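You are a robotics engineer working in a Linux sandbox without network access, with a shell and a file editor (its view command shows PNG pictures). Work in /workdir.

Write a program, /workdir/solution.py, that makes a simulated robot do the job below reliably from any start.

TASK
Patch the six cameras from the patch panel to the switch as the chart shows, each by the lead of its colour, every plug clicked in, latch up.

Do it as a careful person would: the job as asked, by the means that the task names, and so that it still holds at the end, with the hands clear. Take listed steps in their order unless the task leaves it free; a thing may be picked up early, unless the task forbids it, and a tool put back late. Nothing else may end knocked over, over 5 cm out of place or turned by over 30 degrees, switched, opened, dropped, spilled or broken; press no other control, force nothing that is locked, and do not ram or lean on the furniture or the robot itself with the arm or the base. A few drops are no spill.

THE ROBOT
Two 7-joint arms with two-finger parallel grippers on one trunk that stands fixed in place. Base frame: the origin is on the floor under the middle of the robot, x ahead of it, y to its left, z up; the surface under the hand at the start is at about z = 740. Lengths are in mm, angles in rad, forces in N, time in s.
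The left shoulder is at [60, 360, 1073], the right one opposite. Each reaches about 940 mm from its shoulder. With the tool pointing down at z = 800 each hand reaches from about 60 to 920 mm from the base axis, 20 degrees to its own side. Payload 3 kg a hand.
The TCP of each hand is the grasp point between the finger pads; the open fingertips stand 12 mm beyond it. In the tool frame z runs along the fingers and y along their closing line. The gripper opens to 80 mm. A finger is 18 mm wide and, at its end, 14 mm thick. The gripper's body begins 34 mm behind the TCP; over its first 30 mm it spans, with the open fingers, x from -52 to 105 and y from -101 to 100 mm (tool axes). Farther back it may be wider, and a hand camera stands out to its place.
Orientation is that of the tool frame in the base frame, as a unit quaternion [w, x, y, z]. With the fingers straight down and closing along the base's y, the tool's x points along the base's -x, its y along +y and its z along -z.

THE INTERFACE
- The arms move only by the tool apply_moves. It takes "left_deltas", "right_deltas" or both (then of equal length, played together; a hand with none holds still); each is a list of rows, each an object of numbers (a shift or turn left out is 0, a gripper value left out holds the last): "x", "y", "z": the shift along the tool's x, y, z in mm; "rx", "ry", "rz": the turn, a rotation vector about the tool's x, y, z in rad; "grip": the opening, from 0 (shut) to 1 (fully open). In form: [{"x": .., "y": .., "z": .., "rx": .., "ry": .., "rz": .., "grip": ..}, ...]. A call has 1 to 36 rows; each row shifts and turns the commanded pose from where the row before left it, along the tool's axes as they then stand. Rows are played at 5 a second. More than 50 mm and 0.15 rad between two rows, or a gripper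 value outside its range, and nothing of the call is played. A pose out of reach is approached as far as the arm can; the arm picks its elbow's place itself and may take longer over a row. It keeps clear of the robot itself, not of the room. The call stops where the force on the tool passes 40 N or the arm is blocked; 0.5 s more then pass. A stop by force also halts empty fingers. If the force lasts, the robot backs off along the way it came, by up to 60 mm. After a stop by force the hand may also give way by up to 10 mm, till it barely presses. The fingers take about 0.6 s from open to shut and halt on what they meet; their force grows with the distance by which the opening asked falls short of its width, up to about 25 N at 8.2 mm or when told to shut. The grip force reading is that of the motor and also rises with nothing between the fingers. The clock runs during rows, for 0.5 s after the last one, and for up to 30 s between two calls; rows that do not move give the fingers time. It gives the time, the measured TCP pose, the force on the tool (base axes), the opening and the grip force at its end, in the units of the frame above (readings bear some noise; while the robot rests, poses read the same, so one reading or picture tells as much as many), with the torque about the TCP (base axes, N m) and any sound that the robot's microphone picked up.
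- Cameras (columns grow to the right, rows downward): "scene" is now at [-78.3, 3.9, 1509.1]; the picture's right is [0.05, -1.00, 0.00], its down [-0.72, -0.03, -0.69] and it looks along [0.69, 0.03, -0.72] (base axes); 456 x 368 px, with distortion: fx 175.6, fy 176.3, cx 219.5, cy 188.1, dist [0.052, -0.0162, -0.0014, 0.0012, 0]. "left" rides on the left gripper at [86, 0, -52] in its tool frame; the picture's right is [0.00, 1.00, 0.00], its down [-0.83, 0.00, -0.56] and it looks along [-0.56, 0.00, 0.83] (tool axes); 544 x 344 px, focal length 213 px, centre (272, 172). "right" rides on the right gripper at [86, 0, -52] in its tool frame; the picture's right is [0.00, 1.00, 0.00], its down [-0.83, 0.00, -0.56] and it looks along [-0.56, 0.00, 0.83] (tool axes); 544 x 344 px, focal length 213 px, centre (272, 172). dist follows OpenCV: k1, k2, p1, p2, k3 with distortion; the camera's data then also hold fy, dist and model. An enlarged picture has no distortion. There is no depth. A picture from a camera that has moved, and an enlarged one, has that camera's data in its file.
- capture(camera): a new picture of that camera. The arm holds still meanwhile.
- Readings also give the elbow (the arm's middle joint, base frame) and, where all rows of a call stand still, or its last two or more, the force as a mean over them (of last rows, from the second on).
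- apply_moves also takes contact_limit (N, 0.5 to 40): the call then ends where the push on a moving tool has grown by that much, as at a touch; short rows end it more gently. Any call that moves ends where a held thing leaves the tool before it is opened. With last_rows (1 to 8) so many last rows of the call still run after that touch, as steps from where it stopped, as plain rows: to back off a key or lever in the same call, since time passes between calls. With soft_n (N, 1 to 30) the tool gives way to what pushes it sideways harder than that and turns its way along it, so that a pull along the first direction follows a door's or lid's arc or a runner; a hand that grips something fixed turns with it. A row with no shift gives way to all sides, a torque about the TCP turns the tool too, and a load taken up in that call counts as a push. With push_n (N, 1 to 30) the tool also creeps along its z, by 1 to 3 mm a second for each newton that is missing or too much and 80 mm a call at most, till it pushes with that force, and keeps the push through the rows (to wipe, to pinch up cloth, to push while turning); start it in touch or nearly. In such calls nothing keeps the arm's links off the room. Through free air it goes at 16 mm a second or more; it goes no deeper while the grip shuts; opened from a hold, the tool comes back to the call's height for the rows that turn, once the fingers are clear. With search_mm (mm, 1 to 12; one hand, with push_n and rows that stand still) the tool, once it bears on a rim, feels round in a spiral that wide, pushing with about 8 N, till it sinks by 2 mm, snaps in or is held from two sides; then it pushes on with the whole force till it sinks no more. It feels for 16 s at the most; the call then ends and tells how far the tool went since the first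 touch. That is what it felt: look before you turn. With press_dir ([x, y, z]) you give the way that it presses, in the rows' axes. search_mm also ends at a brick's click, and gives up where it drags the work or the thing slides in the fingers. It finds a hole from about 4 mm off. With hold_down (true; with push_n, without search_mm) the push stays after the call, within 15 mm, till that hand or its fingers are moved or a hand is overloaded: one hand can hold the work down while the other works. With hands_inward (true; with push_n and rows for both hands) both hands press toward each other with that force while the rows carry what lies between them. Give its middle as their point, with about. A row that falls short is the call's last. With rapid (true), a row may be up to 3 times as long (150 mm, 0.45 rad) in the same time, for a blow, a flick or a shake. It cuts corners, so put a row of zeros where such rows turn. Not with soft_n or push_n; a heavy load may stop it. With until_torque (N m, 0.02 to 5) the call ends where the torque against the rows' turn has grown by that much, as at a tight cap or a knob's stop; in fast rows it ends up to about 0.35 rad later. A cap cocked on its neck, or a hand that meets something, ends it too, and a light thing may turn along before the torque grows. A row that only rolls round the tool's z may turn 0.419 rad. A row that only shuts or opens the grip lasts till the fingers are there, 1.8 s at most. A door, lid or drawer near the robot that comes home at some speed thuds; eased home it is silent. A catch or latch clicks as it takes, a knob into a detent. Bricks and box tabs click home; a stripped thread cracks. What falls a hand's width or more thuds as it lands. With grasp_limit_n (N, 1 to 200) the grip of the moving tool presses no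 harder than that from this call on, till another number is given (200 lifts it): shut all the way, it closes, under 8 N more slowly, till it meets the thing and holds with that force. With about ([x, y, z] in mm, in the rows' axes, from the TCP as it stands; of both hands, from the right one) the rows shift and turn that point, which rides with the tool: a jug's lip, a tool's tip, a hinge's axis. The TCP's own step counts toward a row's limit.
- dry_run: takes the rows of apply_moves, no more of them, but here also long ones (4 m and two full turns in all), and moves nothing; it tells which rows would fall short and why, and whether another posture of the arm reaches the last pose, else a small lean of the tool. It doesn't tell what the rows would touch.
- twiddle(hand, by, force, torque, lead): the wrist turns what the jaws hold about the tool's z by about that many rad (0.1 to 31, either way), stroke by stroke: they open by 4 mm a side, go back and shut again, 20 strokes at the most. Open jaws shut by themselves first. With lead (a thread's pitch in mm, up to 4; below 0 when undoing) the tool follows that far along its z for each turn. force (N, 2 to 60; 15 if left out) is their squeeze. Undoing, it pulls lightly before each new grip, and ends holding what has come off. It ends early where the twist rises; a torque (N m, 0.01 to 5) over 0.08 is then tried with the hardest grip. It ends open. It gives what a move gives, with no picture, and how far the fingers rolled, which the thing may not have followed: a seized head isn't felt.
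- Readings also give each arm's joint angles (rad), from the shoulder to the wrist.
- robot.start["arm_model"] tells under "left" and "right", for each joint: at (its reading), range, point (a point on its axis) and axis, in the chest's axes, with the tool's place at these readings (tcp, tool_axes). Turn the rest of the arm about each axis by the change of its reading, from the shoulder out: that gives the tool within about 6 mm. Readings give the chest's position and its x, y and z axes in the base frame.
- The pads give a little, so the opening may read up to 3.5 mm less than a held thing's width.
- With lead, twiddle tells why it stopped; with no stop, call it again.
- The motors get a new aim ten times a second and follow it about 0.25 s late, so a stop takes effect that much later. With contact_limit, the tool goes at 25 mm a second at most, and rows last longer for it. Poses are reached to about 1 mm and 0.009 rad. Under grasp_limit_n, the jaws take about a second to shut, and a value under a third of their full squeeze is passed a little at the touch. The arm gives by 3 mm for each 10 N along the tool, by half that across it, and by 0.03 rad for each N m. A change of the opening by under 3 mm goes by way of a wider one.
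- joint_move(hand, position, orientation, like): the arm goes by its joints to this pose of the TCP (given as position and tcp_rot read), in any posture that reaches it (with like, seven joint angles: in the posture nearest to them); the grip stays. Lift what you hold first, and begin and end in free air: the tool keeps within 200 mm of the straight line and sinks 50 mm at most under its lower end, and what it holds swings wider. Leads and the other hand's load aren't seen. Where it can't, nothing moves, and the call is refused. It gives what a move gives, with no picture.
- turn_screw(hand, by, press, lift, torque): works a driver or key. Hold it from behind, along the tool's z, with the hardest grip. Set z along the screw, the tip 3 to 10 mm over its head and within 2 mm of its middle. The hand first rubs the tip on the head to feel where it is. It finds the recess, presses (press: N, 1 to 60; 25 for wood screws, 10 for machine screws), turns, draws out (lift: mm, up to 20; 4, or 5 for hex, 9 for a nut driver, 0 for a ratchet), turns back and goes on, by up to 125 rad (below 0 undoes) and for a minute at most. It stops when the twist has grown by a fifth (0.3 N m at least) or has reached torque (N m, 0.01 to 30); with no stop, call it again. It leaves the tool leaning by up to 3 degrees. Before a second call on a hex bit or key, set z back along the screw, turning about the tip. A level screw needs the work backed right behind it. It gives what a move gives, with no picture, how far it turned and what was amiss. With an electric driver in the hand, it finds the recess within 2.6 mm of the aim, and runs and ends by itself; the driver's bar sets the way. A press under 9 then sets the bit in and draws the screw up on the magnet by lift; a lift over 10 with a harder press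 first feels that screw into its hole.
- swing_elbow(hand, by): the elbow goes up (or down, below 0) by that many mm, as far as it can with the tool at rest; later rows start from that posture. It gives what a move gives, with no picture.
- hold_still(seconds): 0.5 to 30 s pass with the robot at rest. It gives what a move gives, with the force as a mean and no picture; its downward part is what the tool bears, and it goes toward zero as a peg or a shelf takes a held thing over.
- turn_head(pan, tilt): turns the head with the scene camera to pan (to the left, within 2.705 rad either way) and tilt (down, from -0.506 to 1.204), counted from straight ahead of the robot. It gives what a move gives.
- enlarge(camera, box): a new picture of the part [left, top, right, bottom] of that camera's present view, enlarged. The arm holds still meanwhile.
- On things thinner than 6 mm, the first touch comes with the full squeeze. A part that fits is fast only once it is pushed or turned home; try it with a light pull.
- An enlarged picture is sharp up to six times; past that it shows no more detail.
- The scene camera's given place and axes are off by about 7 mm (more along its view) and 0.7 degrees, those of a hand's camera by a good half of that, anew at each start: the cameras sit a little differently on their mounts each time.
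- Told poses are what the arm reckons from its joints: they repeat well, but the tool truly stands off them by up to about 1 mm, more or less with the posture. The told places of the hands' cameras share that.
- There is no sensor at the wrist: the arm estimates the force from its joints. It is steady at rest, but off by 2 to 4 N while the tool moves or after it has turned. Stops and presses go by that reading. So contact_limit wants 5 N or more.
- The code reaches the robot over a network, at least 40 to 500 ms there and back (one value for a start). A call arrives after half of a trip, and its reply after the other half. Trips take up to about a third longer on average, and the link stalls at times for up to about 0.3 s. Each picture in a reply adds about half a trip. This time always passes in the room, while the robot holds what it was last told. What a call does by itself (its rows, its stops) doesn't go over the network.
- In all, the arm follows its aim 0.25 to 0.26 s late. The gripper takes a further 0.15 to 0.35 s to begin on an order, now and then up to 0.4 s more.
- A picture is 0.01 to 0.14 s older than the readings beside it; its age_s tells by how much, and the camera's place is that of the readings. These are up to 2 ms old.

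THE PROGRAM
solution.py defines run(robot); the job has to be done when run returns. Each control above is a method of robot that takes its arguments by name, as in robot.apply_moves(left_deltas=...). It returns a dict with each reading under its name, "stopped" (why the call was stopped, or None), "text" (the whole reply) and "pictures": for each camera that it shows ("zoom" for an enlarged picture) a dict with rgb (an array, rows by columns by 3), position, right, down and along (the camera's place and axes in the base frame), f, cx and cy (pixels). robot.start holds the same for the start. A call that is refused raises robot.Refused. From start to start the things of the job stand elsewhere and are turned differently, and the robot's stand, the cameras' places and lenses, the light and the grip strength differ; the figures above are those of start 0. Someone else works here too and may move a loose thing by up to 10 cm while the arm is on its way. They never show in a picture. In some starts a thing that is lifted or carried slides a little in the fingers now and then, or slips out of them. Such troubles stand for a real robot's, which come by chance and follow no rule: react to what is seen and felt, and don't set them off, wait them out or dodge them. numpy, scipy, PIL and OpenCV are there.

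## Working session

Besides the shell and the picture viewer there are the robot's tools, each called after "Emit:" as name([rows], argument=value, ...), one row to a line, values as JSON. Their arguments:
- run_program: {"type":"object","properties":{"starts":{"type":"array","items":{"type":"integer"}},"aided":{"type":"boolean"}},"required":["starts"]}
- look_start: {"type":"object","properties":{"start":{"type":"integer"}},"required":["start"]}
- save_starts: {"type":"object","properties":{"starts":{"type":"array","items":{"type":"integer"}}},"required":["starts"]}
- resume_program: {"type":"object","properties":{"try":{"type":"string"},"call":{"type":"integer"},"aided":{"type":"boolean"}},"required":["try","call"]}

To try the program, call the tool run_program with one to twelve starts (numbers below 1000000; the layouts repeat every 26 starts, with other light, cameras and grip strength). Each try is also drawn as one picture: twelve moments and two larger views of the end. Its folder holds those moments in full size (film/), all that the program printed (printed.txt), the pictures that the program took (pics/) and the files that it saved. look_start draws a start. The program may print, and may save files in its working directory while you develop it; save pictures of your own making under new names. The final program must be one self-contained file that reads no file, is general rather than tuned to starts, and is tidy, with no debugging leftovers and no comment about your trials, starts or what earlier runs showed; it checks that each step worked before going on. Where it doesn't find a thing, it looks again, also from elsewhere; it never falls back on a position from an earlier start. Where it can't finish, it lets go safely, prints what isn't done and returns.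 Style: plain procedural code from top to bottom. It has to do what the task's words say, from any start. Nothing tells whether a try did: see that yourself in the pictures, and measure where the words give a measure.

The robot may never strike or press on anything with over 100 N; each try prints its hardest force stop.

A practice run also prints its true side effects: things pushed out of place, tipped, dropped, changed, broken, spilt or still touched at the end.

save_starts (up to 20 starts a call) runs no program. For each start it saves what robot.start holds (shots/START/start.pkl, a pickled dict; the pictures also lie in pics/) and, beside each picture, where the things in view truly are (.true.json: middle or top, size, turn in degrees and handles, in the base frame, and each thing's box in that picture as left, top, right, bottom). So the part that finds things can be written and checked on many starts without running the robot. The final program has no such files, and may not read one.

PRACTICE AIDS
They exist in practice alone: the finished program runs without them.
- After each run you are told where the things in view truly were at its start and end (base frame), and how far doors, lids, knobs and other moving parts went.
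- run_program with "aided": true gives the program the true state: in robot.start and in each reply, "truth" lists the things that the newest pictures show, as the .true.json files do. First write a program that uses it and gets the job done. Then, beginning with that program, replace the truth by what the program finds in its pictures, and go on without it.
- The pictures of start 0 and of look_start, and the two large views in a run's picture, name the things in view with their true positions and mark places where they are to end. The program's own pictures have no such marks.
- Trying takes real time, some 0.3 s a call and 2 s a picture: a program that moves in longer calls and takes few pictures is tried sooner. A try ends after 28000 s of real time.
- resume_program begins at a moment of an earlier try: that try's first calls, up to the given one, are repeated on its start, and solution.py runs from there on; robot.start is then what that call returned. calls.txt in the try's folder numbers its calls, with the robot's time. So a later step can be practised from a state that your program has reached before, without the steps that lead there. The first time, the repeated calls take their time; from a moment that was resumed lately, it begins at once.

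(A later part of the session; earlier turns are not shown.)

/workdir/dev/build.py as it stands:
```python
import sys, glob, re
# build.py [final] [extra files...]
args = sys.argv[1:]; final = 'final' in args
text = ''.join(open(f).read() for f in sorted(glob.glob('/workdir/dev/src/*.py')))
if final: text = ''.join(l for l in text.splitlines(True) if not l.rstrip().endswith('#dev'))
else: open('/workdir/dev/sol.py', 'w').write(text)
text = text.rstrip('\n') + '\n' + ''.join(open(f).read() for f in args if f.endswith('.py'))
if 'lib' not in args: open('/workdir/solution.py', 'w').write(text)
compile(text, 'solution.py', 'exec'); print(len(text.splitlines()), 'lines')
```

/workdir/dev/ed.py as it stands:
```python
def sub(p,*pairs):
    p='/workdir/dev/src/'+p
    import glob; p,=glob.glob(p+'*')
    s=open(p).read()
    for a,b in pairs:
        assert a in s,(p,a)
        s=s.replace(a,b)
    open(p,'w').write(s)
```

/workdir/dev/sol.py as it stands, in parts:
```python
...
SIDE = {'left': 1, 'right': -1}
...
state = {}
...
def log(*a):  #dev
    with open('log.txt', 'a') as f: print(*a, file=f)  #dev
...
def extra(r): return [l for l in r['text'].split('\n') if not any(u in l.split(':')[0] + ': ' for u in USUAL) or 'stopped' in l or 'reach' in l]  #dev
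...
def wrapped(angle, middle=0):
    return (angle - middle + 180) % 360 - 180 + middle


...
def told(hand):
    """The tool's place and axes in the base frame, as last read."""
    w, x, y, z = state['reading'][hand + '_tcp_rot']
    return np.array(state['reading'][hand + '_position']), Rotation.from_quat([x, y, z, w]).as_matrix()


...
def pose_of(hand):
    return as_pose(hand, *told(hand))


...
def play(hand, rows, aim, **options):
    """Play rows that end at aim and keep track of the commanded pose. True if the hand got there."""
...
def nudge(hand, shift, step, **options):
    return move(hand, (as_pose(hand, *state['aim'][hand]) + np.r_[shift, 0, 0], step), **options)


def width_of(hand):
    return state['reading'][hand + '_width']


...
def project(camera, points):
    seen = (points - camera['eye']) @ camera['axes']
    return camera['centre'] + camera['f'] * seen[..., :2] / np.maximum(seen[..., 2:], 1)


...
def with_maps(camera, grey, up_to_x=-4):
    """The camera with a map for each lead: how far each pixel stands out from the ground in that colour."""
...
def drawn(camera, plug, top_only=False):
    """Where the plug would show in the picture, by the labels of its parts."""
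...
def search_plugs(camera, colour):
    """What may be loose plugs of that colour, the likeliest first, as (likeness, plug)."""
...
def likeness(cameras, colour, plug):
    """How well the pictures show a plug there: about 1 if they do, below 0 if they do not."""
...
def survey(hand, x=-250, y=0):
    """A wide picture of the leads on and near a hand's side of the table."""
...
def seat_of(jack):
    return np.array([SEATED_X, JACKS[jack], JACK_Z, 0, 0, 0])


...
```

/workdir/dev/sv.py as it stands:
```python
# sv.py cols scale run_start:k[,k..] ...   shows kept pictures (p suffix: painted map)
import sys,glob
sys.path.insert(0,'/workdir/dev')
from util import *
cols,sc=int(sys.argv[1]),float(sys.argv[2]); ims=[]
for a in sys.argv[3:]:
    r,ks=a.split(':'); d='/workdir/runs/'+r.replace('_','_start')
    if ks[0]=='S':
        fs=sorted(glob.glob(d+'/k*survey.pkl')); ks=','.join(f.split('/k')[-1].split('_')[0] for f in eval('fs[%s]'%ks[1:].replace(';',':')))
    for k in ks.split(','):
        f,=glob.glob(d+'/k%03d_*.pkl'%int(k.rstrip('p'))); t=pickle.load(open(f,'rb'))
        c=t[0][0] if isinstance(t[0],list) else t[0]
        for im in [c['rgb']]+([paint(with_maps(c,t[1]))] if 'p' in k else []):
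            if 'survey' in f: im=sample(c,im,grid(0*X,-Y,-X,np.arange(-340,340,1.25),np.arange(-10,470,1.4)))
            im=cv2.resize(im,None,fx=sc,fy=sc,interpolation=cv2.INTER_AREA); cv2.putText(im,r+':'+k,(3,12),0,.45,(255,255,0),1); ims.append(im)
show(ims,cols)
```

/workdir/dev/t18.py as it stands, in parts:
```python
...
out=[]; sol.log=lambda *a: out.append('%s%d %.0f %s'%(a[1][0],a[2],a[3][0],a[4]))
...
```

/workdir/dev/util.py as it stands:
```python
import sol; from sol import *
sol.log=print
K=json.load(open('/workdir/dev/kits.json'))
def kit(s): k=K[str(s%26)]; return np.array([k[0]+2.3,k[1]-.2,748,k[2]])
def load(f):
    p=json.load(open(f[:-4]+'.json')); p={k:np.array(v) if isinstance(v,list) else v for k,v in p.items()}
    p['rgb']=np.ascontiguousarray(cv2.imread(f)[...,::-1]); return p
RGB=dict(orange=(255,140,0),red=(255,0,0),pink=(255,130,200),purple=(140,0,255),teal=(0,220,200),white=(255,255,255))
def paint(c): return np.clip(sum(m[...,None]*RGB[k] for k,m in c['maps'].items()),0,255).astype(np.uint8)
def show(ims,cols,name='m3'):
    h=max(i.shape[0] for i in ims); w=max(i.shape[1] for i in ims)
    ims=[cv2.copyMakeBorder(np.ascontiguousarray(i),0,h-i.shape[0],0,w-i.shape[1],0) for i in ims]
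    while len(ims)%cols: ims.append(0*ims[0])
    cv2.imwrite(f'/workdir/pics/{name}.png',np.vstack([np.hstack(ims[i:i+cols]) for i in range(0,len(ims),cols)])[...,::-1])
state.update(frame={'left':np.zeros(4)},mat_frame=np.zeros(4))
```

Emit:
resume_program(try="017_start18", call=315)

```text
start 18: the program ran to its end; ended at 622 s after 26 calls; force stops 0; side effects: patch red a is still touched; patch pink b is still touched; picture: runs/018_start18/film.png
truly, at the start (base frame, mm): orange patch lead middle [594.0, -215.0, 751.0]; first orange patch plug middle [577.0, -72.0, 753.0], turned -2.0 degrees; second orange patch plug middle [619.0, -74.0, 753.0], turned -2.0 degrees; purple patch lead middle [536.0, 174.0, 751.0]; first purple patch plug middle [511.0, 33.0, 753.0], turned 178.0 degrees; second purple patch plug middle [553.0, 32.0, 753.0], turned 178.0 degrees; red patch lead middle [664.0, -217.0, 751.0]; first red patch plug middle [647.0, -75.0, 753.0], turned -2.0 degrees; second red patch plug middle [689.0, -76.0, 753.0], turned -2.0 degrees; white patch lead middle [606.0, 172.0, 751.0]; first white patch plug middle [581.0, 31.0, 753.0], turned 178.0 degrees; second white patch plug middle [623.0, 30.0, 753.0], turned 178.0 degrees; pink patch lead middle [676.0, 169.0, 751.0]; first pink patch plug middle [650.0, 29.0, 753.0], turned 178.0 degrees; second pink patch plug middle [692.0, 27.0, 753.0], turned 178.0 degrees; teal patch lead middle [524.0, -212.0, 751.0]
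truly, at the end (base frame, mm): orange patch lead middle [534.0, -234.0, 751.0]; first orange patch plug middle [451.0, -114.0, 745.0], turned 33.0 degrees; second orange patch plug middle [445.0, -137.0, 747.0], turned 51.0 degrees; purple patch lead middle [462.0, 224.0, 747.0]; first purple patch plug middle [329.0, 160.0, 745.0], turned 121.0 degrees; second purple patch plug middle [361.0, 129.0, 745.0], turned 123.0 degrees; red patch lead middle [602.0, 44.0, 769.0]; first red patch plug middle [742.0, 110.0, 787.0], turned -92.0 degrees; second red patch plug middle [737.0, -22.0, 787.0], turned -92.0 degrees; white patch lead middle [586.0, 180.0, 760.0]; first white patch plug middle [411.0, 122.0, 745.0], turned 129.0 degrees; second white patch plug middle [741.0, 82.0, 787.0], turned -92.0 degrees; pink patch lead middle [600.0, -1.0, 769.0]; first pink patch plug middle [736.0, -78.0, 787.0], turned -92.0 degrees; second pink patch plug middle [740.0, 54.0, 787.0], turned -92.0 degrees; teal patch lead middle [446.0, -262.0, 747.0]
start t 584.8 w 12.7 gf 24.7 F [0.7, -0.8, 0.1] [-12.6 108.4  45.2   0.1   7.8] []
13.7 t 586.3 w 16.3 gf 0.0 F [0.3, -0.7, -0.7] [-12.6 108.4  45.1   0.1   7.7] []
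wait t 587.4 w 14.6 gf 0.0 F [1.5, -0.2, -0.6] [-12.6 108.4  45.2   0.1   7.7] []
wait t 588.5 w 14.6 gf 0.1 F [1.6, -0.2, -0.5] [-12.6 108.4  45.2   0.1   7.7] []
wait t 589.7 w 14.6 gf 0.1 F [1.5, -0.2, -0.6] [-12.6 108.4  45.2   0.1   7.7] []
wait t 590.8 w 14.6 gf 0.1 F [1.6, -0.1, -0.4] [-12.6 108.4  45.2   0.1   7.7] []
shut t 592.2 w 12.7 gf 25.0 F [1.5, -0.2, -0.4] [-12.6 108.4  45.2   0.1   7.7] []
shut lim 1 t 593.5 w 13.3 gf 3.1 F [1.2, -0.3, -0.1] [-12.6 108.4  45.1   0.1   7.7] []
wait t 594.6 w 13.3 gf 2.8 F [1.5, -0.5, 0.0] [-12.6 108.4  45.1   0.1   7.7] []
wait t 595.8 w 13.3 gf 3.0 F [1.8, -0.5, 0.1] [-12.6 108.4  45.2  -0.    7.7] []
17 lim 1 t 597.1 w 14.6 gf 0.0 F [1.4, -0.5, 0.2] [-12.6 108.4  45.2  -0.    7.7] []
wait t 598.2 w 14.6 gf 0.0 F [1.4, -0.5, 0.3] [-12.6 108.4  45.2  -0.    7.7] []
wait t 599.3 w 14.6 gf 0.2 F [1.2, -0.6, 0.4] [-12.6 108.4  45.2  -0.    7.7] []
20 lim 1 t 605.1 w 15.2 gf 0.0 F [1.1, -1.0, -0.1] [-12.6 108.4  45.2   0.1   7.7] []
wait t 606.3 w 15.2 gf 0.1 F [1.0, -1.0, 0.0] [-12.6 108.4  45.2   0.1   7.7] []
wait t 607.4 w 15.2 gf 0.1 F [0.9, -0.8, -0.1] [-12.6 108.4  45.2   0.1   7.7] []
13.7 t 609.0 w 14.6 gf 0.0 F [0.9, -0.9, -0.1] [-12.6 108.4  45.2   0.1   7.7] []
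wait t 610.1 w 14.6 gf 0.1 F [1.0, -1.0, -0.1] [-12.6 108.4  45.2   0.1   7.7] []
wait t 611.2 w 14.6 gf 0.1 F [0.9, -0.9, -0.2] [-12.6 108.4  45.2   0.1   7.7] []
up t 614.2 w 14.6 gf 0.1 F [-0.5, 0.4, -2.8] [-12.6 108.4  45.2   0.1   7.7] []
up t 616.6 w 14.6 gf 0.1 F [-1.5, 0.1, -9.0] [-12.6 108.4  45.2   0.1   7.7] []
up t 619.1 w 14.6 gf 0.1 F [-1.7, -0.2, -11.9] [-12.5 108.4  45.3   0.1   7.6] []
up t 621.7 w 14.6 gf 0.1 F [0.1, -0.6, -12.9] [-12.3 108.6  47.    0.1   7.7] []
```

```bash
cd /workdir/dev; cat > e5h.py <<'E'


def resume(robot, run, n):
    import glob
    state.update(pickle.load(open(sorted(glob.glob('/workdir/runs/%s/k*_state.pkl' % run))[n], 'rb')))
    state.update(robot=robot, reading=robot.start)
    state['aim'] = {hand: told(hand) for hand in SIDE}
def say(n, h='left'):
    r = state['reading']; print(n, 't', r['t'], 'w', r[h + '_width'], 'gf', r[h + '_gripper_force'], 'F', r[h + '_wrist_force'], pose_of(h)[:3], str(extra(r) or '')[:60])
def wait(s=.5): state['reading'] = state['robot'].hold_still(seconds=s)
E
cat > e5.py <<'E'
def run(robot):
    resume(robot, '017_start18', 5)
    h = 'left'
    def P(n, rows, **o):
        play(h, rows, state['aim'][h], **o); say(n)
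    def shut(): P('   shut', [{'grip': 0}], grasp_limit_n=200)
    P('A moving row', [{'grip': 13.7 / 80, 'x': .2}, {'x': -.2}] + [{'x': 0}] * 5); shut()
    P('C wide then', [{'grip': 30 / 80, 'x': .2}, {'grip': 13.7 / 80, 'x': -.2}] + [{'x': 0}] * 5); shut()
    P('ramp', [{'grip': g / 80, 'x': .1 * (-1) ** i} for i, g in enumerate([4, 8, 11, 13.7])] + [{'x': 0}] * 5); shut()
    for g in (9, 10.5, 12, 12.6, 13, 13.3):
        P('g %.1f' % g, [{'grip': g / 80}]); wait(); say('  wait'); shut()
    P('lim', [{'grip': 0}], grasp_limit_n=1)
    P('lim 13.3', [{'grip': 13.3 / 80}]); wait(); say('  wait')
    P('lim', [{'grip': 0}], grasp_limit_n=1); wait(); say('  wait')
    for i in range(9):
        nudge(h, [0, 0, 1.5], 1, contact_limit=10, rest=2); say('up')
E
python3 build.py e5h.py e5.py
```

```text
1100 lines
```

Emit:
resume_program(try="017_start18", call=315)

```text
start 18: the program ran to its end; ended at 643 s after 38 calls; force stops 0; side effects: none; picture: runs/019_start18/film.png
truly, at the start (base frame, mm): orange patch lead middle [594.0, -215.0, 751.0]; first orange patch plug middle [577.0, -72.0, 753.0], turned -2.0 degrees; second orange patch plug middle [619.0, -74.0, 753.0], turned -2.0 degrees; purple patch lead middle [536.0, 174.0, 751.0]; first purple patch plug middle [511.0, 33.0, 753.0], turned 178.0 degrees; second purple patch plug middle [553.0, 32.0, 753.0], turned 178.0 degrees; red patch lead middle [664.0, -217.0, 751.0]; first red patch plug middle [647.0, -75.0, 753.0], turned -2.0 degrees; second red patch plug middle [689.0, -76.0, 753.0], turned -2.0 degrees; white patch lead middle [606.0, 172.0, 751.0]; first white patch plug middle [581.0, 31.0, 753.0], turned 178.0 degrees; second white patch plug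 middle [623.0, 30.0, 753.0], turned 178.0 degrees; pink patch lead middle [676.0, 169.0, 751.0]; first pink patch plug middle [650.0, 29.0, 753.0], turned 178.0 degrees; second pink patch plug middle [692.0, 27.0, 753.0], turned 178.0 degrees; teal patch lead middle [524.0, -212.0, 751.0]
truly, at the end (base frame, mm): orange patch lead middle [534.0, -234.0, 751.0]; first orange patch plug middle [451.0, -114.0, 745.0], turned 33.0 degrees; second orange patch plug middle [445.0, -137.0, 747.0], turned 51.0 degrees; purple patch lead middle [462.0, 224.0, 747.0]; first purple patch plug middle [329.0, 160.0, 745.0], turned 121.0 degrees; second purple patch plug middle [361.0, 129.0, 745.0], turned 123.0 degrees; red patch lead middle [601.0, 44.0, 768.0]; first red patch plug middle [741.0, 110.0, 786.0], turned -92.0 degrees; second red patch plug middle [737.0, -22.0, 786.0], turned -92.0 degrees; white patch lead middle [586.0, 180.0, 760.0]; first white patch plug middle [411.0, 122.0, 745.0], turned 129.0 degrees; second white patch plug middle [740.0, 82.0, 786.0], turned -92.0 degrees; pink patch lead middle [600.0, -1.0, 768.0]; first pink patch plug middle [735.0, -78.0, 786.0], turned -92.0 degrees; second pink patch plug middle [739.0, 54.0, 786.0], turned -92.0 degrees; teal patch lead middle [446.0, -262.0, 747.0]
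 gf 0.0 F [1.5, 0.3, 0.1] [-12.6 108.4  45.2] 
   shut t 595.5 w 12.7 gf 25.4 F [1.5, 0.4, 0.1] [-12.6 108.4  45.2] 
ramp t 598.4 w 14.6 gf 0.1 F [1.4, 0.3, 0.4] [-12.6 108.4  45.2] 
   shut t 599.4 w 12.7 gf 25.0 F [1.3, 0.2, 0.5] [-12.6 108.4  45.2] 
g 9.0 t 600.7 w 12.9 gf 13.3 F [1.3, 0.4, 0.4] [-12.6 108.4  45.2] 
  wait t 601.9 w 12.9 gf 13.4 F [1.3, 0.1, 0.2] [-12.6 108.4  45.2] 
   shut t 603.1 w 12.7 gf 24.9 F [1.0, -0.1, 0.2] [-12.6 108.4  45.2] 
g 10.5 t 604.4 w 13.1 gf 8.3 F [1.1, -0.3, 0.1] [-12.6 108.4  45.2] 
  wait t 605.5 w 13.1 gf 8.7 F [1.0, -0.6, 0.1] [-12.6 108.4  45.2] 
   shut t 606.7 w 12.7 gf 25.0 F [0.9, -0.5, 0.2] [-12.6 108.4  45.2] 
g 12.0 t 608.1 w 13.3 gf 4.1 F [0.9, -0.2, 0.1] [-12.6 108.4  45.2] 
  wait t 609.2 w 13.3 gf 4.6 F [1.1, -0.3, 0.0] [-12.6 108.4  45.2] 
   shut t 610.4 w 12.7 gf 25.4 F [1.0, -0.5, -0.1] [-12.6 108.4  45.2] 
g 12.6 t 611.8 w 13.3 gf 2.3 F [1.0, -0.2, -0.4] [-12.6 108.4  45.1] 
  wait t 612.9 w 13.3 gf 2.1 F [0.7, 0.1, -0.3] [-12.6 108.4  45.1] 
   shut t 614.6 w 12.7 gf 24.8 F [0.8, 0.0, -0.6] [-12.6 108.4  45.1] 
g 13.0 t 616.5 w 13.5 gf 0.0 F [0.7, 0.1, -0.5] [-12.6 108.4  45.1] 
  wait t 617.6 w 13.5 gf 0.1 F [0.4, 0.2, -0.7] [-12.6 108.4  45.1] 
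   shut t 619.1 w 12.7 gf 25.0 F [0.6, 0.2, -0.6] [-12.6 108.4  45.1] 
g 13.3 t 621.1 w 13.5 gf 0.3 F [0.7, 0.5, -0.6] [-12.7 108.4  45.1] 
  wait t 622.2 w 13.5 gf 0.4 F [0.5, 0.5, -0.4] [-12.7 108.4  45.1] 
   shut t 623.2 w 12.7 gf 24.6 F [0.5, 0.5, -0.5] [-12.7 108.4  45.1] 
lim t 624.5 w 13.3 gf 3.0 F [0.4, 0.1, -0.7] [-12.6 108.4  45.1] 
lim 13.3 t 626.2 w 13.1 gf 4.7 F [0.4, 0.2, -0.9] [-12.7 108.4  45.1] 
  wait t 627.3 w 13.5 gf 0.1 F [0.5, 0.0, -0.9] [-12.7 108.4  45.1] 
lim t 628.8 w 13.3 gf 2.7 F [0.6, -0.1, -1.1] [-12.7 108.4  45.1] 
  wait t 630.0 w 13.3 gf 2.3 F [0.4, -0.4, -1.3] [-12.6 108.4  45.1] 
up t 631.4 w 13.3 gf 1.6 F [0.1, -0.5, -2.1] [-12.7 108.4  45.2] 
up t 632.8 w 13.3 gf 2.6 F [0.2, 1.1, -1.8] [-12.6 108.5  47.6] 
up t 634.2 w 13.3 gf 2.8 F [0.2, 0.3, -2.7] [-12.6 108.5  48.7] 
up t 635.6 w 13.3 gf 2.1 F [-0.3, 1.1, -1.8] [-12.4 108.4  50.3] 
up t 637.1 w 13.3 gf 1.9 F [0.3, -0.4, -4.0] [-12.5 108.4  51.7] 
up t 638.5 w 13.3 gf 2.2 F [-0.8, -0.9, -2.5] [-12.5 108.3  53. ] 
up t 640.0 w 8.9 gf 0.1 F [-0.1, -0.3, 0.5] [-12.9 108.1  56. ] ['stopped in row 4 (left hand): the held thing left the tool
up t 641.4 w 0.0 gf 1.6 F [-0.7, -0.1, 0.9] [-12.9 108.4  57.6] 
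up t 642.8 w 0.0 gf 1.8 F [-0.4, 1.2, 0.1] [-13.  108.3  59.6]
```

```bash
cd /workdir/dev; head -4 ../runs/019_start18/printed.txt; python3 - <<'E'
import re,glob
# opening asked vs. reached in free air and first width after shutting on a boot, per start
for d in sorted(glob.glob('/workdir/runs/01[4-7]*')):
    L=open(d+'/log.txt').read().split('\n')
    print(d[14:], [l.split()[2] for l in L if l.startswith('  DONE')][:12])
E
```

```text
A moving row t 586.8 w 14.6 gf 0.1 F [1.2, 0.2, -0.5] [-12.6 108.4  45.2] 
   shut t 587.8 w 12.7 gf 24.9 F [1.5, 0.2, -0.4] [-12.6 108.4  45.2] 
C wide then t 594.6 w 14.6 gf 0.0 F [1.5, 0.3, 0.1] [-12.6 108.4  45.2] 
   shut t 595.5 w 12.7 gf 25.4 F [1.5, 0.4, 0.1] [-12.6 108.4  45.2] 
014_start0 []
014_start1 []
014_start13 []
014_start130 []
014_start2 []
014_start3 []
014_start5 []
014_start9 []
015_start1 []
015_start2 []
015_start9 []
016_start0 []
016_start1 []
016_start130 []
016_start3 []
016_start5 []
016_start9 []
017_start12 ['12.4', '12.4', '12.4', '12.4', '12.7', '12.4', '12.4', '12.7', '12.4', '12.4', '12.7', '12.7']
017_start18 ['12.7', '12.7', '12.7', '12.7', '12.7', '12.5', '12.7', '12.7', '12.7']
017_start3 ['12.4', '12.4', '12.4', '12.4', '12.4', '12.4', '12.4', '12.4', '12.4', '12.4', '12.4', '12.4']
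017_start5 ['12.6', '12.6', '12.6', '12.6', '12.6', '12.6', '12.6', '12.6', '12.6', '12.6', '12.6', '12.6']
017_start7 ['12.6', '12.6', '12.6', '12.8', '12.6', '12.6', '12.6', '12.6', '12.6', '12.6', '12.6', '12.6']
017_start9 ['12.5', '12.5', '12.5', '12.5', '12.5', '12.5', '12.5', '12.5']
```

```bash
cd /workdir/dev; grep -h -A2 "  DONE" ../runs/017_start{18,9}/log.txt | grep -v DONE | grep -v '^--' | sed -E 's/.*(left|right) t ([0-9.]+) aim \[ *([-0-9.]+) +([-0-9.]+).* w ([0-9.]+) el.*/\1 y\4 w\5/' | paste - - | awk '{print $1,$2,$3,$6}' | paste - - - - - -
cat > e5.py <<'E'
def run(robot):
    resume(robot, '017_start18', 5)
    h = 'left'
    def P(n, rows, **o):
        play(h, rows, state['aim'][h], **o)
        if n: say(n)
    def shut(): P('', [{'grip': 0}])
    for g in (12.4, 12.7, 12.9, 13.1, 13.4, 13.5, 13.6, 13.7, 14):
        P('g %.1f' % g, [{'grip': g / 80}]); wait(); say('  wait'); shut()
    P('own', [{'grip': width_of(h) / 80}])
    nudge(h, [0, 0, 18], 4, contact_limit=10); say('up')
E
python3 build.py e5h.py e5.py
```

```text
left y80.4 w13.9 w13.9	right y-52.3 w14.1 w14.1	right y4.1 w13.9 w13.9	left y136.5 w13.7 w13.7	left y108.3 w16.3 w14.6	right y-163.9 w13.7 w13.7
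left y52.3 w14.1 w13.9	left y164.5 w14.1 w14.1	right y-80. w13.5 w13.1	left y79.7 w13.8 w13.8	right y-51.8 w13.8 w13.8	right y4.2 w13.8 w13.8
left y135.4 w13.8 w13.8	right y-23.9 w13.8 w14.1	left y191.4 w13.8 w13.8	right y-163.9 w14.1 w14.1	left y51.7 w13.4 w13.4	
1095 lines
```

Emit:
resume_program(try="017_start18", call=315)

```text
start 18: the program ran to its end; ended at 621 s after 29 calls; force stops 0; side effects: patch red a is still touched; patch pink b is still touched; picture: runs/020_start18/film.png
truly, at the start (base frame, mm): orange patch lead middle [594.0, -215.0, 751.0]; first orange patch plug middle [577.0, -72.0, 753.0], turned -2.0 degrees; second orange patch plug middle [619.0, -74.0, 753.0], turned -2.0 degrees; purple patch lead middle [536.0, 174.0, 751.0]; first purple patch plug middle [511.0, 33.0, 753.0], turned 178.0 degrees; second purple patch plug middle [553.0, 32.0, 753.0], turned 178.0 degrees; red patch lead middle [664.0, -217.0, 751.0]; first red patch plug middle [647.0, -75.0, 753.0], turned -2.0 degrees; second red patch plug middle [689.0, -76.0, 753.0], turned -2.0 degrees; white patch lead middle [606.0, 172.0, 751.0]; first white patch plug middle [581.0, 31.0, 753.0], turned 178.0 degrees; second white patch plug middle [623.0, 30.0, 753.0], turned 178.0 degrees; pink patch lead middle [676.0, 169.0, 751.0]; first pink patch plug middle [650.0, 29.0, 753.0], turned 178.0 degrees; second pink patch plug middle [692.0, 27.0, 753.0], turned 178.0 degrees; teal patch lead middle [524.0, -212.0, 751.0]
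truly, at the end (base frame, mm): orange patch lead middle [534.0, -234.0, 751.0]; first orange patch plug middle [451.0, -114.0, 745.0], turned 33.0 degrees; second orange patch plug middle [445.0, -137.0, 747.0], turned 51.0 degrees; purple patch lead middle [462.0, 224.0, 747.0]; first purple patch plug middle [329.0, 160.0, 745.0], turned 121.0 degrees; second purple patch plug middle [361.0, 129.0, 745.0], turned 123.0 degrees; red patch lead middle [601.0, 44.0, 768.0]; first red patch plug middle [741.0, 110.0, 786.0], turned -92.0 degrees; second red patch plug middle [737.0, -22.0, 786.0], turned -92.0 degrees; white patch lead middle [586.0, 180.0, 760.0]; first white patch plug middle [411.0, 122.0, 745.0], turned 129.0 degrees; second white patch plug middle [740.0, 82.0, 786.0], turned -92.0 degrees; pink patch lead middle [600.0, -1.0, 768.0]; first pink patch plug middle [735.0, -78.0, 786.0], turned -92.0 degrees; second pink patch plug middle [739.0, 54.0, 786.0], turned -92.0 degrees; teal patch lead middle [446.0, -262.0, 747.0]
g 12.4 t 585.6 w 12.7 gf 25.1 F [0.8, -0.9, -0.2] [-12.6 108.4  45.2] 
  wait t 586.7 w 12.7 gf 25.2 F [1.1, -0.6, -0.5] [-12.6 108.4  45.2] 
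g 12.7 t 589.0 w 13.3 gf 2.4 F [1.0, -0.3, 0.6] [-12.6 108.4  45.1] 
  wait t 590.1 w 13.3 gf 2.3 F [1.0, -0.4, 0.6] [-12.6 108.4  45.1] 
g 12.9 t 593.0 w 12.7 gf 25.0 F [1.0, -0.1, 1.0] [-12.6 108.4  45.1] 
  wait t 594.2 w 13.5 gf 1.6 F [0.9, -0.1, 0.7] [-12.6 108.4  45.1] 
g 13.1 t 597.5 w 13.5 gf 1.1 F [1.0, -0.2, 0.7] [-12.6 108.4  45.1] 
  wait t 598.7 w 13.5 gf 0.3 F [1.0, -0.3, 0.8] [-12.6 108.4  45.1] 
g 13.4 t 601.9 w 13.5 gf 0.5 F [0.8, -0.5, 0.3] [-12.6 108.4  45.1] 
  wait t 603.0 w 13.5 gf 1.0 F [0.5, -0.7, 0.2] [-12.6 108.4  45.1] 
g 13.5 t 605.5 w 13.5 gf 0.1 F [0.8, -1.0, 0.3] [-12.6 108.4  45.1] 
  wait t 606.6 w 13.5 gf 0.5 F [0.8, -0.9, 0.5] [-12.6 108.4  45.1] 
g 13.6 t 609.1 w 13.5 gf 0.9 F [1.0, -0.4, 0.2] [-12.6 108.4  45.1] 
  wait t 610.3 w 13.5 gf 1.0 F [1.0, -0.5, 0.1] [-12.7 108.4  45.1] 
g 13.7 t 612.8 w 14.4 gf 0.0 F [0.5, 0.1, -0.2] [-12.6 108.4  45.1] 
  wait t 613.9 w 14.6 gf 0.1 F [0.6, 0.2, -0.2] [-12.6 108.4  45.1] 
g 14.0 t 616.5 w 15.2 gf 0.1 F [0.4, 0.1, -0.1] [-12.7 108.4  45.1] 
  wait t 617.6 w 14.6 gf 0.0 F [0.1, 0.2, -0.4] [-12.7 108.4  45.1] 
own t 620.1 w 14.2 gf 0.0 F [0.3, 0.1, 0.0] [-12.7 108.4  45.1] 
up t 621.4 w 14.6 gf 0.0 F [-0.1, 1.1, -0.4] [-12.8 108.3  45.4] ["stopped in row 3 (left hand): the force on the tool change
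```

```bash
cd /workdir/dev; cat t18.py; cat > e5.py <<'E'
def run(robot):
    resume(robot, '017_start18', 5)
    h = 'left'; out = []
    for i in range(24):
        play(h, [{'grip': 0}], state['aim'][h], grasp_limit_n=200)
        a = state['reading'][h + '_gripper_force']
        play(h, [{'grip': 0}], state['aim'][h], grasp_limit_n=1)
        b = width_of(h), state['reading'][h + '_gripper_force']
        wait()
        out.append('%.0f>%.1f/%.1f>%.1f' % (a, *b, state['reading'][h + '_gripper_force']))
    print(*out)
    nudge(h, [0, 0, 18], 3, contact_limit=10); say('up')
    play(h, [{'grip': .9}], state['aim'][h], grasp_limit_n=200); say('open')
E
python3 build.py e5h.py e5.py; python3 - <<'E'
import sys,glob
sys.path.insert(0,'/workdir/dev')
from util import *
ims=[]
for r in ('017_start3','017_start18','017_start5'):
    f=sorted(glob.glob('/workdir/runs/%s/k*jack_white_3.pkl'%r))[-1]
    cams,grey=pickle.load(open(f,'rb'))
    for c in cams[:1]:
        c=with_maps(c,grey,55); ims+= [c['rgb'],paint(c)]
show(ims,2)
E
```

```text
from util import *
import glob,sys
sol.keep=lambda *a:None; sol.hand_for=lambda j:'left'; state['grey']={'left':0}
out=[]; sol.log=lambda *a: out.append('%s%d %.0f %s'%(a[1][0],a[2],a[3][0],a[4]))
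for d in sorted(glob.glob('/workdir/runs/%s'%sys.argv[1])):
  out.clear()
  for f in sorted(glob.glob(d+'/k*_jack_*.pkl')):
    cams,grey=pickle.load(open(f,'rb')); col,j=f[:-4].split('_')[-2:]
    sol.stereo=lambda *a,**k:[with_maps(c,grey,**k) for c in cams]
    plug_in_jack(col,int(j))
  print(d[14:],'; '.join(out))
1097 lines
```

Emit:
resume_program(try="017_start18", call=315)

```text
start 18: the program ran to its end; ended at 678 s after 74 calls; force stops 0; side effects: none; picture: runs/021_start18/film.png
truly, at the start (base frame, mm): orange patch lead middle [594.0, -215.0, 751.0]; first orange patch plug middle [577.0, -72.0, 753.0], turned -2.0 degrees; second orange patch plug middle [619.0, -74.0, 753.0], turned -2.0 degrees; purple patch lead middle [536.0, 174.0, 751.0]; first purple patch plug middle [511.0, 33.0, 753.0], turned 178.0 degrees; second purple patch plug middle [553.0, 32.0, 753.0], turned 178.0 degrees; red patch lead middle [664.0, -217.0, 751.0]; first red patch plug middle [647.0, -75.0, 753.0], turned -2.0 degrees; second red patch plug middle [689.0, -76.0, 753.0], turned -2.0 degrees; white patch lead middle [606.0, 172.0, 751.0]; first white patch plug middle [581.0, 31.0, 753.0], turned 178.0 degrees; second white patch plug middle [623.0, 30.0, 753.0], turned 178.0 degrees; pink patch lead middle [676.0, 169.0, 751.0]; first pink patch plug middle [650.0, 29.0, 753.0], turned 178.0 degrees; second pink patch plug middle [692.0, 27.0, 753.0], turned 178.0 degrees; teal patch lead middle [524.0, -212.0, 751.0]
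truly, at the end (base frame, mm): orange patch lead middle [534.0, -234.0, 751.0]; first orange patch plug middle [451.0, -114.0, 745.0], turned 33.0 degrees; second orange patch plug middle [445.0, -137.0, 747.0], turned 51.0 degrees; purple patch lead middle [462.0, 224.0, 747.0]; first purple patch plug middle [329.0, 160.0, 745.0], turned 121.0 degrees; second purple patch plug middle [361.0, 129.0, 745.0], turned 123.0 degrees; red patch lead middle [601.0, 44.0, 768.0]; first red patch plug middle [741.0, 110.0, 786.0], turned -92.0 degrees; second red patch plug middle [737.0, -22.0, 786.0], turned -92.0 degrees; white patch lead middle [586.0, 180.0, 760.0]; first white patch plug middle [411.0, 122.0, 745.0], turned 129.0 degrees; second white patch plug middle [740.0, 82.0, 786.0], turned -92.0 degrees; pink patch lead middle [600.0, -1.0, 768.0]; first pink patch plug middle [735.0, -78.0, 786.0], turned -92.0 degrees; second pink patch plug middle [739.0, 54.0, 786.0], turned -92.0 degrees; teal patch lead middle [446.0, -262.0, 747.0]
25>13.5/2.9>2.4 25>13.3/2.6>2.6 25>13.3/2.7>2.8 26>13.3/2.6>2.8 25>13.3/3.2>3.0 25>13.3/2.7>2.6 25>13.3/2.4>3.1 25>13.3/2.6>2.2 25>13.3/2.4>2.4 26>13.3/2.9>2.4 25>13.3/2.6>3.1 25>13.5/2.8>2.3 25>13.3/2.6>2.4 26>13.3/2.6>2.6 25>13.3/3.1>2.8 25>13.3/3.2>2.3 25>13.3/2.1>3.2 25>13.3/2.7>2.4 25>13.3/3.0>2.3 25>13.3/2.7>3.1 26>13.3/2.9>3.1 25>13.3/3.1>2.6 26>13.3/2.4>2.6 25>13.3/2.5>3.2
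up t 676.6 w 0.0 gf 8.6 F [0.6, -0.9, -0.3] [-12.5 108.3  58.6] ['stopped in row 7 (left hand): the held thing left the tool
open t 678.0 w 71.8 gf 0.1 F [0.2, -1.0, -0.2] [-12.7 107.7  57.8]
```

View /workdir/pics/m3.png

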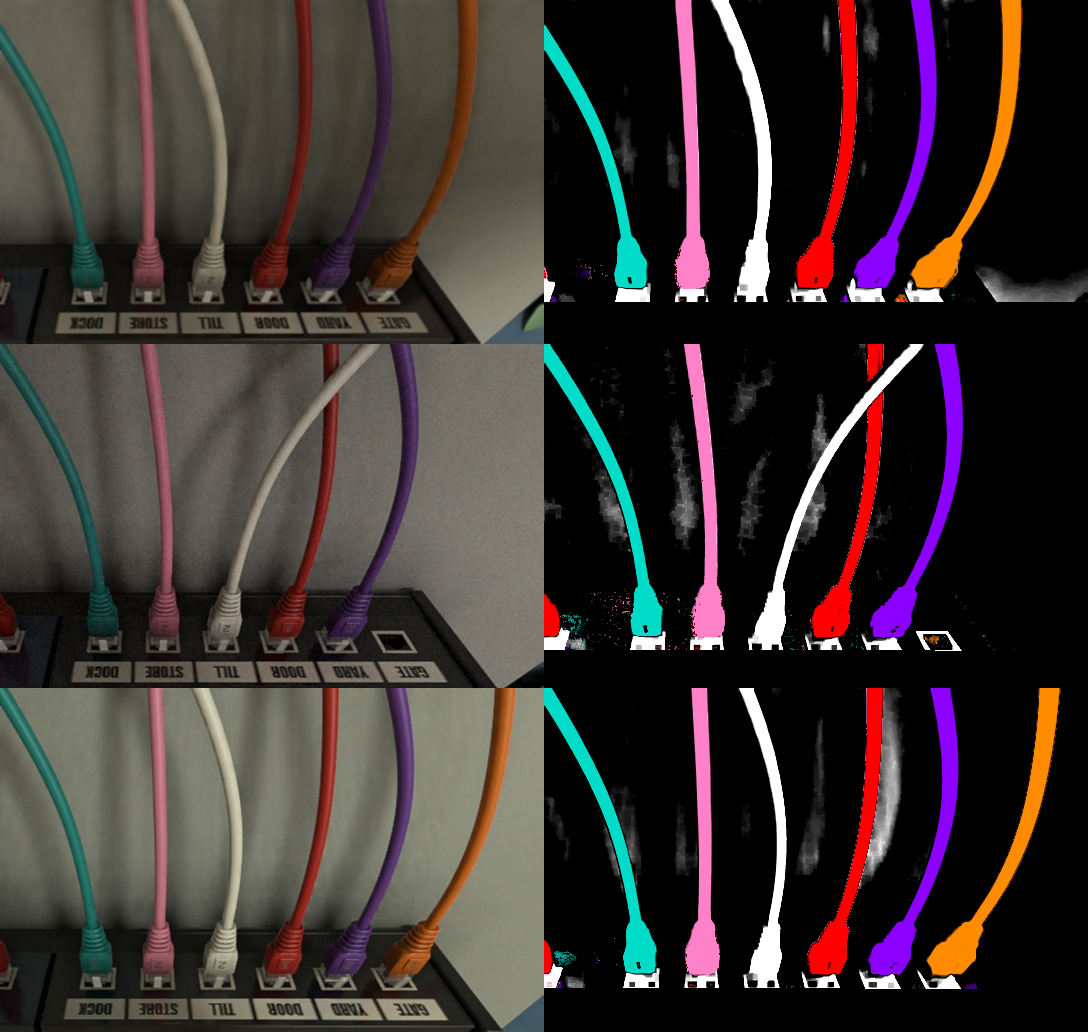

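```bash
cd /workdir/dev; cp -r src src_017; python3 - <<'E'
from ed import sub
sub('70',("""    plugs = [seat_of(jack) + np.r_[shift, 0, 0, 0] for shift in itertools.product(range(-14, 3), (-1, 0, 1), (-1, 1))]
    plug = max(plugs, key=lambda plug: likeness(near, colour, plug))
""","""
    def filled(plug):
        return np.mean([camera['maps'][colour][drawn(camera, plug) == 1].mean() for camera in near])

    shifts = itertools.product(range(-14, 3), (-1, 0, 1), (-1, 0, 1))
    plug = max((seat_of(jack) + np.r_[shift, 0, 0, 0] for shift in shifts), key=filled)
"""),("'%.2f' % likeness(near, colour, plug)); keep","'%.2f' % filled(plug)); keep"),
("return plug if likeness(near, colour, plug) > .2 else None","return plug if filled(plug) > .6 else None"))
E
python3 build.py lib; python3 t18.py '01[4-7]*' 2>&1 | cut -c1-260
```

```text
1078 lines
014_start0 
014_start1 
014_start13 
014_start130 
014_start2 
014_start3 
014_start5 
014_start9 
015_start1 
015_start2 
015_start9 
016_start0 r2 2 0.00; r2 2 0.01; r2 2 0.00; r2 2 0.00; o0 1 0.87; p1 0 0.85; r2 0 0.86; w3 2 0.83; p4 2 0.90; t5 0 0.84; r6 -1 0.85; o7 0 0.87; p8 0 0.91; p9 1 0.85; w11 2 0.83; t12 0 0.85
016_start1 t5 -14 0.00; o0 0 0.88; p1 0 0.87; r2 1 0.87; w3 2 0.78; p4 1 0.92; t5 1 0.86; r6 2 0.86; o7 1 0.88; p8 1 0.91; p9 2 0.86; w11 2 0.83; t12 1 0.86
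016_start130 p9 -14 0.00; o0 1 0.87; p1 0 0.86; r2 0 0.86; w3 2 0.84; p4 1 0.92; t5 0 0.85; r6 1 0.86; o7 0 0.88; p8 1 0.91; p9 1 0.86; w11 2 0.83; t12 0 0.86
016_start3 o7 -14 0.00; o7 -14 0.00; o7 -14 0.00; o7 -14 0.00; o7 -14 0.00; o7 -14 0.00; t12 -14 0.00; t12 -14 0.00; t12 -14 0.00; t12 -14 0.00; p1 -14 0.00; o0 -14 0.00; p1 -14 0.00; r2 -14 0.00; w3 -12 0.01; p4 -14 0.00; t5 -14 0.00; r6 -14 0.00; o7 -14 0.00
016_start5 w11 2 0.05; w11 2 0.05; w11 2 0.05; w11 2 0.05; w11 2 0.04; w11 2 0.05; w11 2 0.05; w11 2 0.05; w11 2 0.05; o7 2 0.01; o7 2 0.01; o7 2 0.01; o7 2 0.01; t12 -14 0.00; t12 -14 0.00; t12 2 0.00; t5 -14 0.00; t5 -14 0.00; p1 -14 0.00; p1 -14 0.00; p1 -1
016_start9 w11 -11 0.00; w11 2 0.00; w11 -8 0.00; w11 2 0.00; t12 -14 0.00; t12 -14 0.00; t12 -14 0.00; t12 -14 0.00; t12 -14 0.00; t12 -14 0.00; t12 -14 0.00; t12 -14 0.00; t12 -14 0.00; t12 -14 0.00; p1 -14 0.00; p1 -14 0.00; p1 -14 0.00; p1 -14 0.00; p1 -14
017_start12 o0 0 0.87; p1 0 0.85; r2 0 0.86; w3 2 0.78; p4 0 0.92; t5 0 0.85; r6 0 0.86; o7 -1 0.88; p8 0 0.92; p9 0 0.86; w11 2 0.85; t12 0 0.87
017_start18 o0 2 0.03; p1 0 0.82; r2 -1 0.85; w3 2 0.83; p4 1 0.91; t5 -1 0.84; r6 0 0.87; o7 2 0.04; p8 1 0.91; p9 0 0.85; w11 2 0.08; t12 0 0.84
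017_start3 o0 0 0.85; p1 1 0.85; r2 1 0.84; w3 2 0.87; p4 0 0.93; t5 0 0.85; r6 0 0.85; o7 0 0.88; p8 1 0.93; p9 -1 0.85; w11 2 0.85; t12 0 0.85
017_start5 o0 0 0.88; p1 0 0.86; r2 1 0.87; w3 2 0.83; p4 1 0.92; t5 0 0.84; r6 1 0.85; o7 0 0.88; p8 1 0.91; p9 0 0.86; w11 2 0.84; t12 1 0.86
017_start7 o0 0 0.86; p1 0 0.85; r2 0 0.85; w3 2 0.82; p4 1 0.94; t5 1 0.86; r6 1 0.87; o7 1 0.89; p8 1 0.93; p9 1 0.86; w11 2 0.84; t12 1 0.85
017_start9 o0 0 0.86; p1 2 0.00; r2 -1 0.86; w3 2 0.06; p4 0 0.92; t5 0 0.84; r6 0 0.86; o7 0 0.87; p8 0 0.92; p9 -14 0.00; w11 2 0.09; t12 0 0.84
```

```bash
cd /workdir/dev; cat > t19.py <<'E'
from util import *
import glob,sys
# where the plugs lie after the spread (truth where it is there, else as seen)
for d in sorted(glob.glob('/workdir/runs/%s'%sys.argv[1])):
    fs=sorted(glob.glob(d+'/k*survey.pkl'))
    out=[]
    for side,cols in ((1,('purple','white','pink')),(-1,('teal','orange','red'))):
        for f in fs[2:8]:
            c,grey,frame,truth=pickle.load(open(f,'rb'))
            if c['axes'][1,2]*side>0 or True:
                if project(c,np.array([-400,200*side,0]))[1]<0 or project(c,np.array([-400,200*side,0]))[1]>344: continue
                c=with_maps(c,grey)
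                ps=sorted([p for col in cols for s,p in search_plugs(c,col)[:2] if s>.42],key=lambda p:p[0])
                out.append(' '.join('(%d %d %d)'%(p[0],p[1]*side,wrapped(p[3]*side,-90)) for p in ps)); break
    print(d[14:],'\n   '.join(out))
E
python3 t19.py '017*'
```

```text
017_start12 (-424 177 -150) (-388 156 -150) (-336 133 -140) (-295 121 -140) (-219 92 -130) (-170 83 -120)
   (-419 178 -150) (-386 152 -150) (-335 133 -140) (-295 117 -140) (-219 93 -130) (-173 85 -130)
017_start18 (-421 172 -150) (-388 144 -150) (-339 138 -140) (-291 123 -140) (-214 92 -120) (-172 84 -130)
   (-421 178 -150) (-386 155 -150) (-295 122 -140) (-291 99 -130) (-217 90 -130) (-174 87 -130)
017_start3 (-424 175 -150) (-391 151 -150) (-336 133 -140) (-294 123 -140) (-222 95 -130) (-179 89 -130)
   (-421 179 -150) (-389 154 -150) (-336 134 -140) (-295 110 -140) (-219 93 -130) (-175 87 -130)
017_start5 (-421 172 -150) (-392 144 -150) (-333 132 -140) (-294 123 -140) (-210 89 -120) (-172 84 -130)
   (-419 175 -150) (-386 149 -150) (-333 131 -140) (-292 110 -140) (-217 92 -130) (-176 88 -130)
017_start7 (-422 178 -150) (-388 156 -150) (-335 133 -140) (-294 123 -140) (-223 96 -130) (-167 81 -120)
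   (-422 176 -150) (-386 154 -150) (-335 133 -140) (-295 113 -140) (-222 93 -130) (-180 93 -140)
017_start9 (-294 121 -140) (-210 35 -80) (-195 59 -100) (-191 142 80) (-179 77 -100) (-161 74 -110)
```

```bash
cd /workdir/dev; python3 seg.py 017_18 100 160 | cut -c1-170; grep -n "kept" ../runs/017_start18/log.txt | sed -n 4,12p | tr '\n' ' '; python3 sv.py 3 .8 017_18:7,8,9 '017_18:S4;5' '017_5:S4;5'  '017_5:S9;10'
```

```text
 l 100.2 [-195 -88 13 -89 -0] w 14.2
 l 101.4 [-195 -88 13 -89 0] w 3.6
 l 104.8 [-362 -175 8 -37 0] w 3.6
 l 106.0 [-361 -175 8 -37 0] w 25.6
 l 107.7 [-361 -175 26 -37 0] w 25.6
 l 109.5 [-361 -176 26 -37 0] w 69.9
 l 110.9 [-362 -176 100 -37 -0] w 69.9
SPREAD orange t 110.9
 l 115.1 [-200 400 250 -0 0] w 69.9
 r 119.3 [-132 -70 125 90 0] w 80.0
 r 120.9 [-202 -70 125 90 0] w 80.0
 inspected orange [-167.4 -55.3 4.6 90. 0. 0. ] fit 0.78 guess [-167.5 -54.6 90. ] TRUE err [-0.5 -1.5 0.1] dyaw 0.3 tilt 0 h 10
 cable 11 [0 1 2 3 4 5 6 7 8 9] [-167.4 -87.3 4.6 90. ]
 r 124.0 [-167 -87 100 90 0] w 13.9
 r 125.6 [-167 -87 35 90 -0] w 13.9
 r 127.7 [-167 -87 13 90 0] w 13.9
 r 128.7 [-168 -87 13 90 0] w 3.4
 r 131.9 [-320 -159 8 137 -0] w 3.4
 r 133.1 [-320 -159 8 137 -0] w 25.5
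 r 134.7 [-320 -159 26 137 -0] w 25.5
 r 136.6 [-320 -159 26 137 -0] w 69.7
 r 138.0 [-320 -159 100 137 -0] w 69.7
SPREAD orange t 138.0
 r 140.4 [-90 -70 125 90 0] w 69.7
 r 142.1 [-160 -70 125 90 -0] w 69.7
 inspected orange [-125.4 -55.7 5.4 90.7 0. 0. ] fit 0.77 guess [-124.6 -54.6 90. ] TRUE err [-0.2 -1.5 0.8] dyaw 1.0 tilt 0 h 10
 cable 11 [0 1 2 3 4 5 6 7 8 9] [-125.3 -87.7 5.4 87.7]
 r 145.1 [-125 -88 100 88 -0] w 14.1
 r 146.6 [-125 -88 35 88 -0] w 14.1
 r 148.6 [-125 -88 13 88 -0] w 14.1
 r 149.6 [-125 -88 13 88 -0] w 3.6
 r 152.8 [-269 -149 16 130 0] w 3.6
 r 154.0 [-270 -149 16 130 -0] w 25.6
 r 155.7 [-270 -149 34 130 -0] w 25.6
 r 157.1 [-269 -149 34 130 -0] w 70.1
 r 158.5 [-269 -149 100 130 0] w 70.1
SPREAD red t 158.5
29:   kept k004_survey 34:   kept k005_inspect_teal 49:   kept k006_inspect_teal 65:   kept k007_inspect_orange 80:   kept k008_inspect_orange 95:   kept k009_inspect_red 107:   kept k010_inspect_red 118:   kept k011_survey 123:   kept k012_inspect_purple 
```

View /workdir/pics/m3.png

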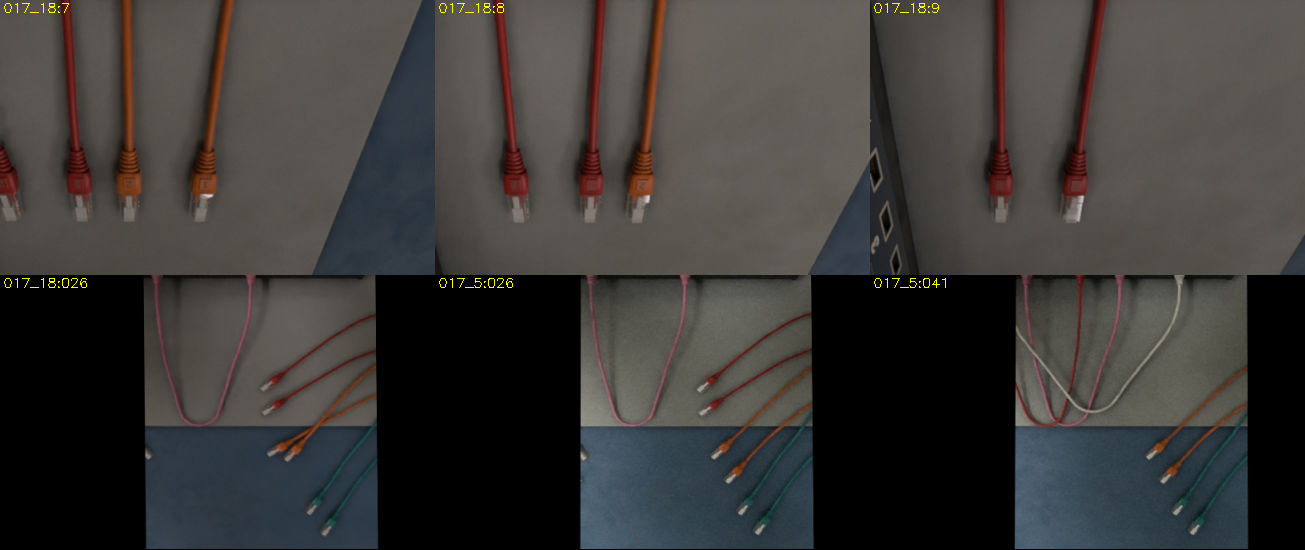

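```bash
cd /workdir/dev; python3 seg.py 017_18 1088 1146 k | cut -c1-150;  python3 seg.py 017_18 1146 1390 s | grep -E "inspected|crowding" | cut -c1-80 | paste - -; python3 - <<'E'
import glob,subprocess
ks=[f.split('/k')[-1][:3] for f in sorted(glob.glob('/workdir/runs/017_start18/k*inspect_orange.pkl'))][2:11]
subprocess.run(['python3','sv.py','3','.7','017_18:'+','.join(ks)])
E
```

```text
 r 1091.9 [-250 0 300 90 -22] w 69.7
 kept k078_survey
 seen orange 0.64 [-282 -48 120] 0.64 [-289 -71 140] 0.56 [-235 -133 -60] 0.41 [-155 -232 -70]
 hold ('right', 0, 8) jack 7
 r 1094.8 [-244 -44 125 120 0] w 69.7
 r 1096.5 [-305 -79 125 120 -0] w 69.7
 kept k079_inspect_orange
 inspected orange [-287.7 -72.2 -0.7 134.8 -5.7 0. ] fit 0.80 guess [-282.3 -48.4 120. ] TRUE err [-1.6 -0.9 0.4] dyaw -0.2 tilt -10 h 17
 crowding 0.20
 cable 9 [ 7 4 2 3 4 8 9 10] [-256.6 -103.1 4.9 134.8]
 r 1099.6 [-257 -103 100 135 -0] w 14.1
 r 1101.0 [-257 -103 35 135 -0] w 14.1
 r 1103.1 [-257 -103 13 135 -0] w 14.1
 r 1104.3 [-256 -103 13 135 -0] w 4.0
 r 1110.4 [-285 -129 8 135 0] w 4.0
 r 1111.6 [-285 -129 9 135 0] w 26.0
 r 1113.2 [-285 -129 27 135 0] w 26.0
 r 1115.2 [-285 -129 27 135 0] w 70.5
 r 1116.6 [-285 -129 100 135 -0] w 70.5
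PATCH orange [0, 7] t 1116.6
 kept k080_state
 r 1119.0 [-250 -0 300 90 -22] w 70.5
 kept k081_survey
 seen orange 0.80 [-317 -101 150] 0.73 [-318 -83 130] 0.61 [-257 -144 -40] 0.43 [-152 -233 -60]
 hold ('right', 0, 8) jack 7
 r 1122.8 [-286 -78 125 150 -0] w 70.5
 r 1124.5 [-322 -139 125 150 -0] w 70.5
 kept k082_inspect_orange
 inspected orange [-311. -102.6 2.6 144.7 6. -36. ] fit 0.94 guess [-317.1 -101.3 150. ] TRUE err [-8.5 -4.2 5.5] dyaw -2.2 tilt -8 h 16
 crowding 0.07
 cable 11 [ 0 11 12 16 22 28 33 33 21 16] [-285.6 -121.7 -0.1 135.7]
 r 1127.6 [-286 -122 100 136 0] w 14.4
 r 1129.0 [-286 -122 27 136 -0] w 14.4
 r 1131.0 [-286 -122 5 136 0] w 14.4
 r 1132.2 [-286 -122 5 136 0] w 4.0
 r 1138.9 [-271 -65 8 136 -0] w 4.0
 r 1140.1 [-271 -65 8 136 -0] w 25.8
 r 1141.7 [-271 -65 27 136 -0] w 25.8
 r 1143.3 [-271 -65 26 136 -0] w 70.1
 r 1144.9 [-270 -65 100 136 -0] w 70.1
PATCH orange [0, 7] t 1144.9
 kept k083_state
 inspected orange [-285.9 -39.9 6.4 134. 9. -36. ] fit 0.87 guess [-291.3 -37.8 	 crowding 0.05
 inspected orange [-328.9 -66.9 -1.5 147. -4.5 0. ] fit 0.83 guess [-321.6 -43.9	 crowding 0.19
 inspected orange [-378.7 -38.2 2.6 148. 15. -33.1] fit 0.96 guess [-386.6 -37.8	 crowding 0.07
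 inspected orange [-350.1 -5.8 -2.2 147.8 -3.4 0. ] fit 0.83 guess [-350.3 15.1 	 crowding 0.23
 inspected orange [-364.9 -44.4 -1.5 157.7 -3.4 0. ] fit 0.88 guess [-362.4 -43.	 crowding 0.21
 inspected orange [-324.7 4.1 -0.7 151.5 -4.4 0. ] fit 0.83 guess [-323.1 22.6 1	 crowding 0.23
 inspected orange [-269.5 -66.4 0.4 -27. -0.6 0. ] fit 0.46 guess [-259.6 -72.6 	 crowding 0.10
 inspected orange [-360.6 -76.8 16.1 166.2 15. 6. ] fit 0.98 guess [-368.5 -62. 	 crowding 0.13
```

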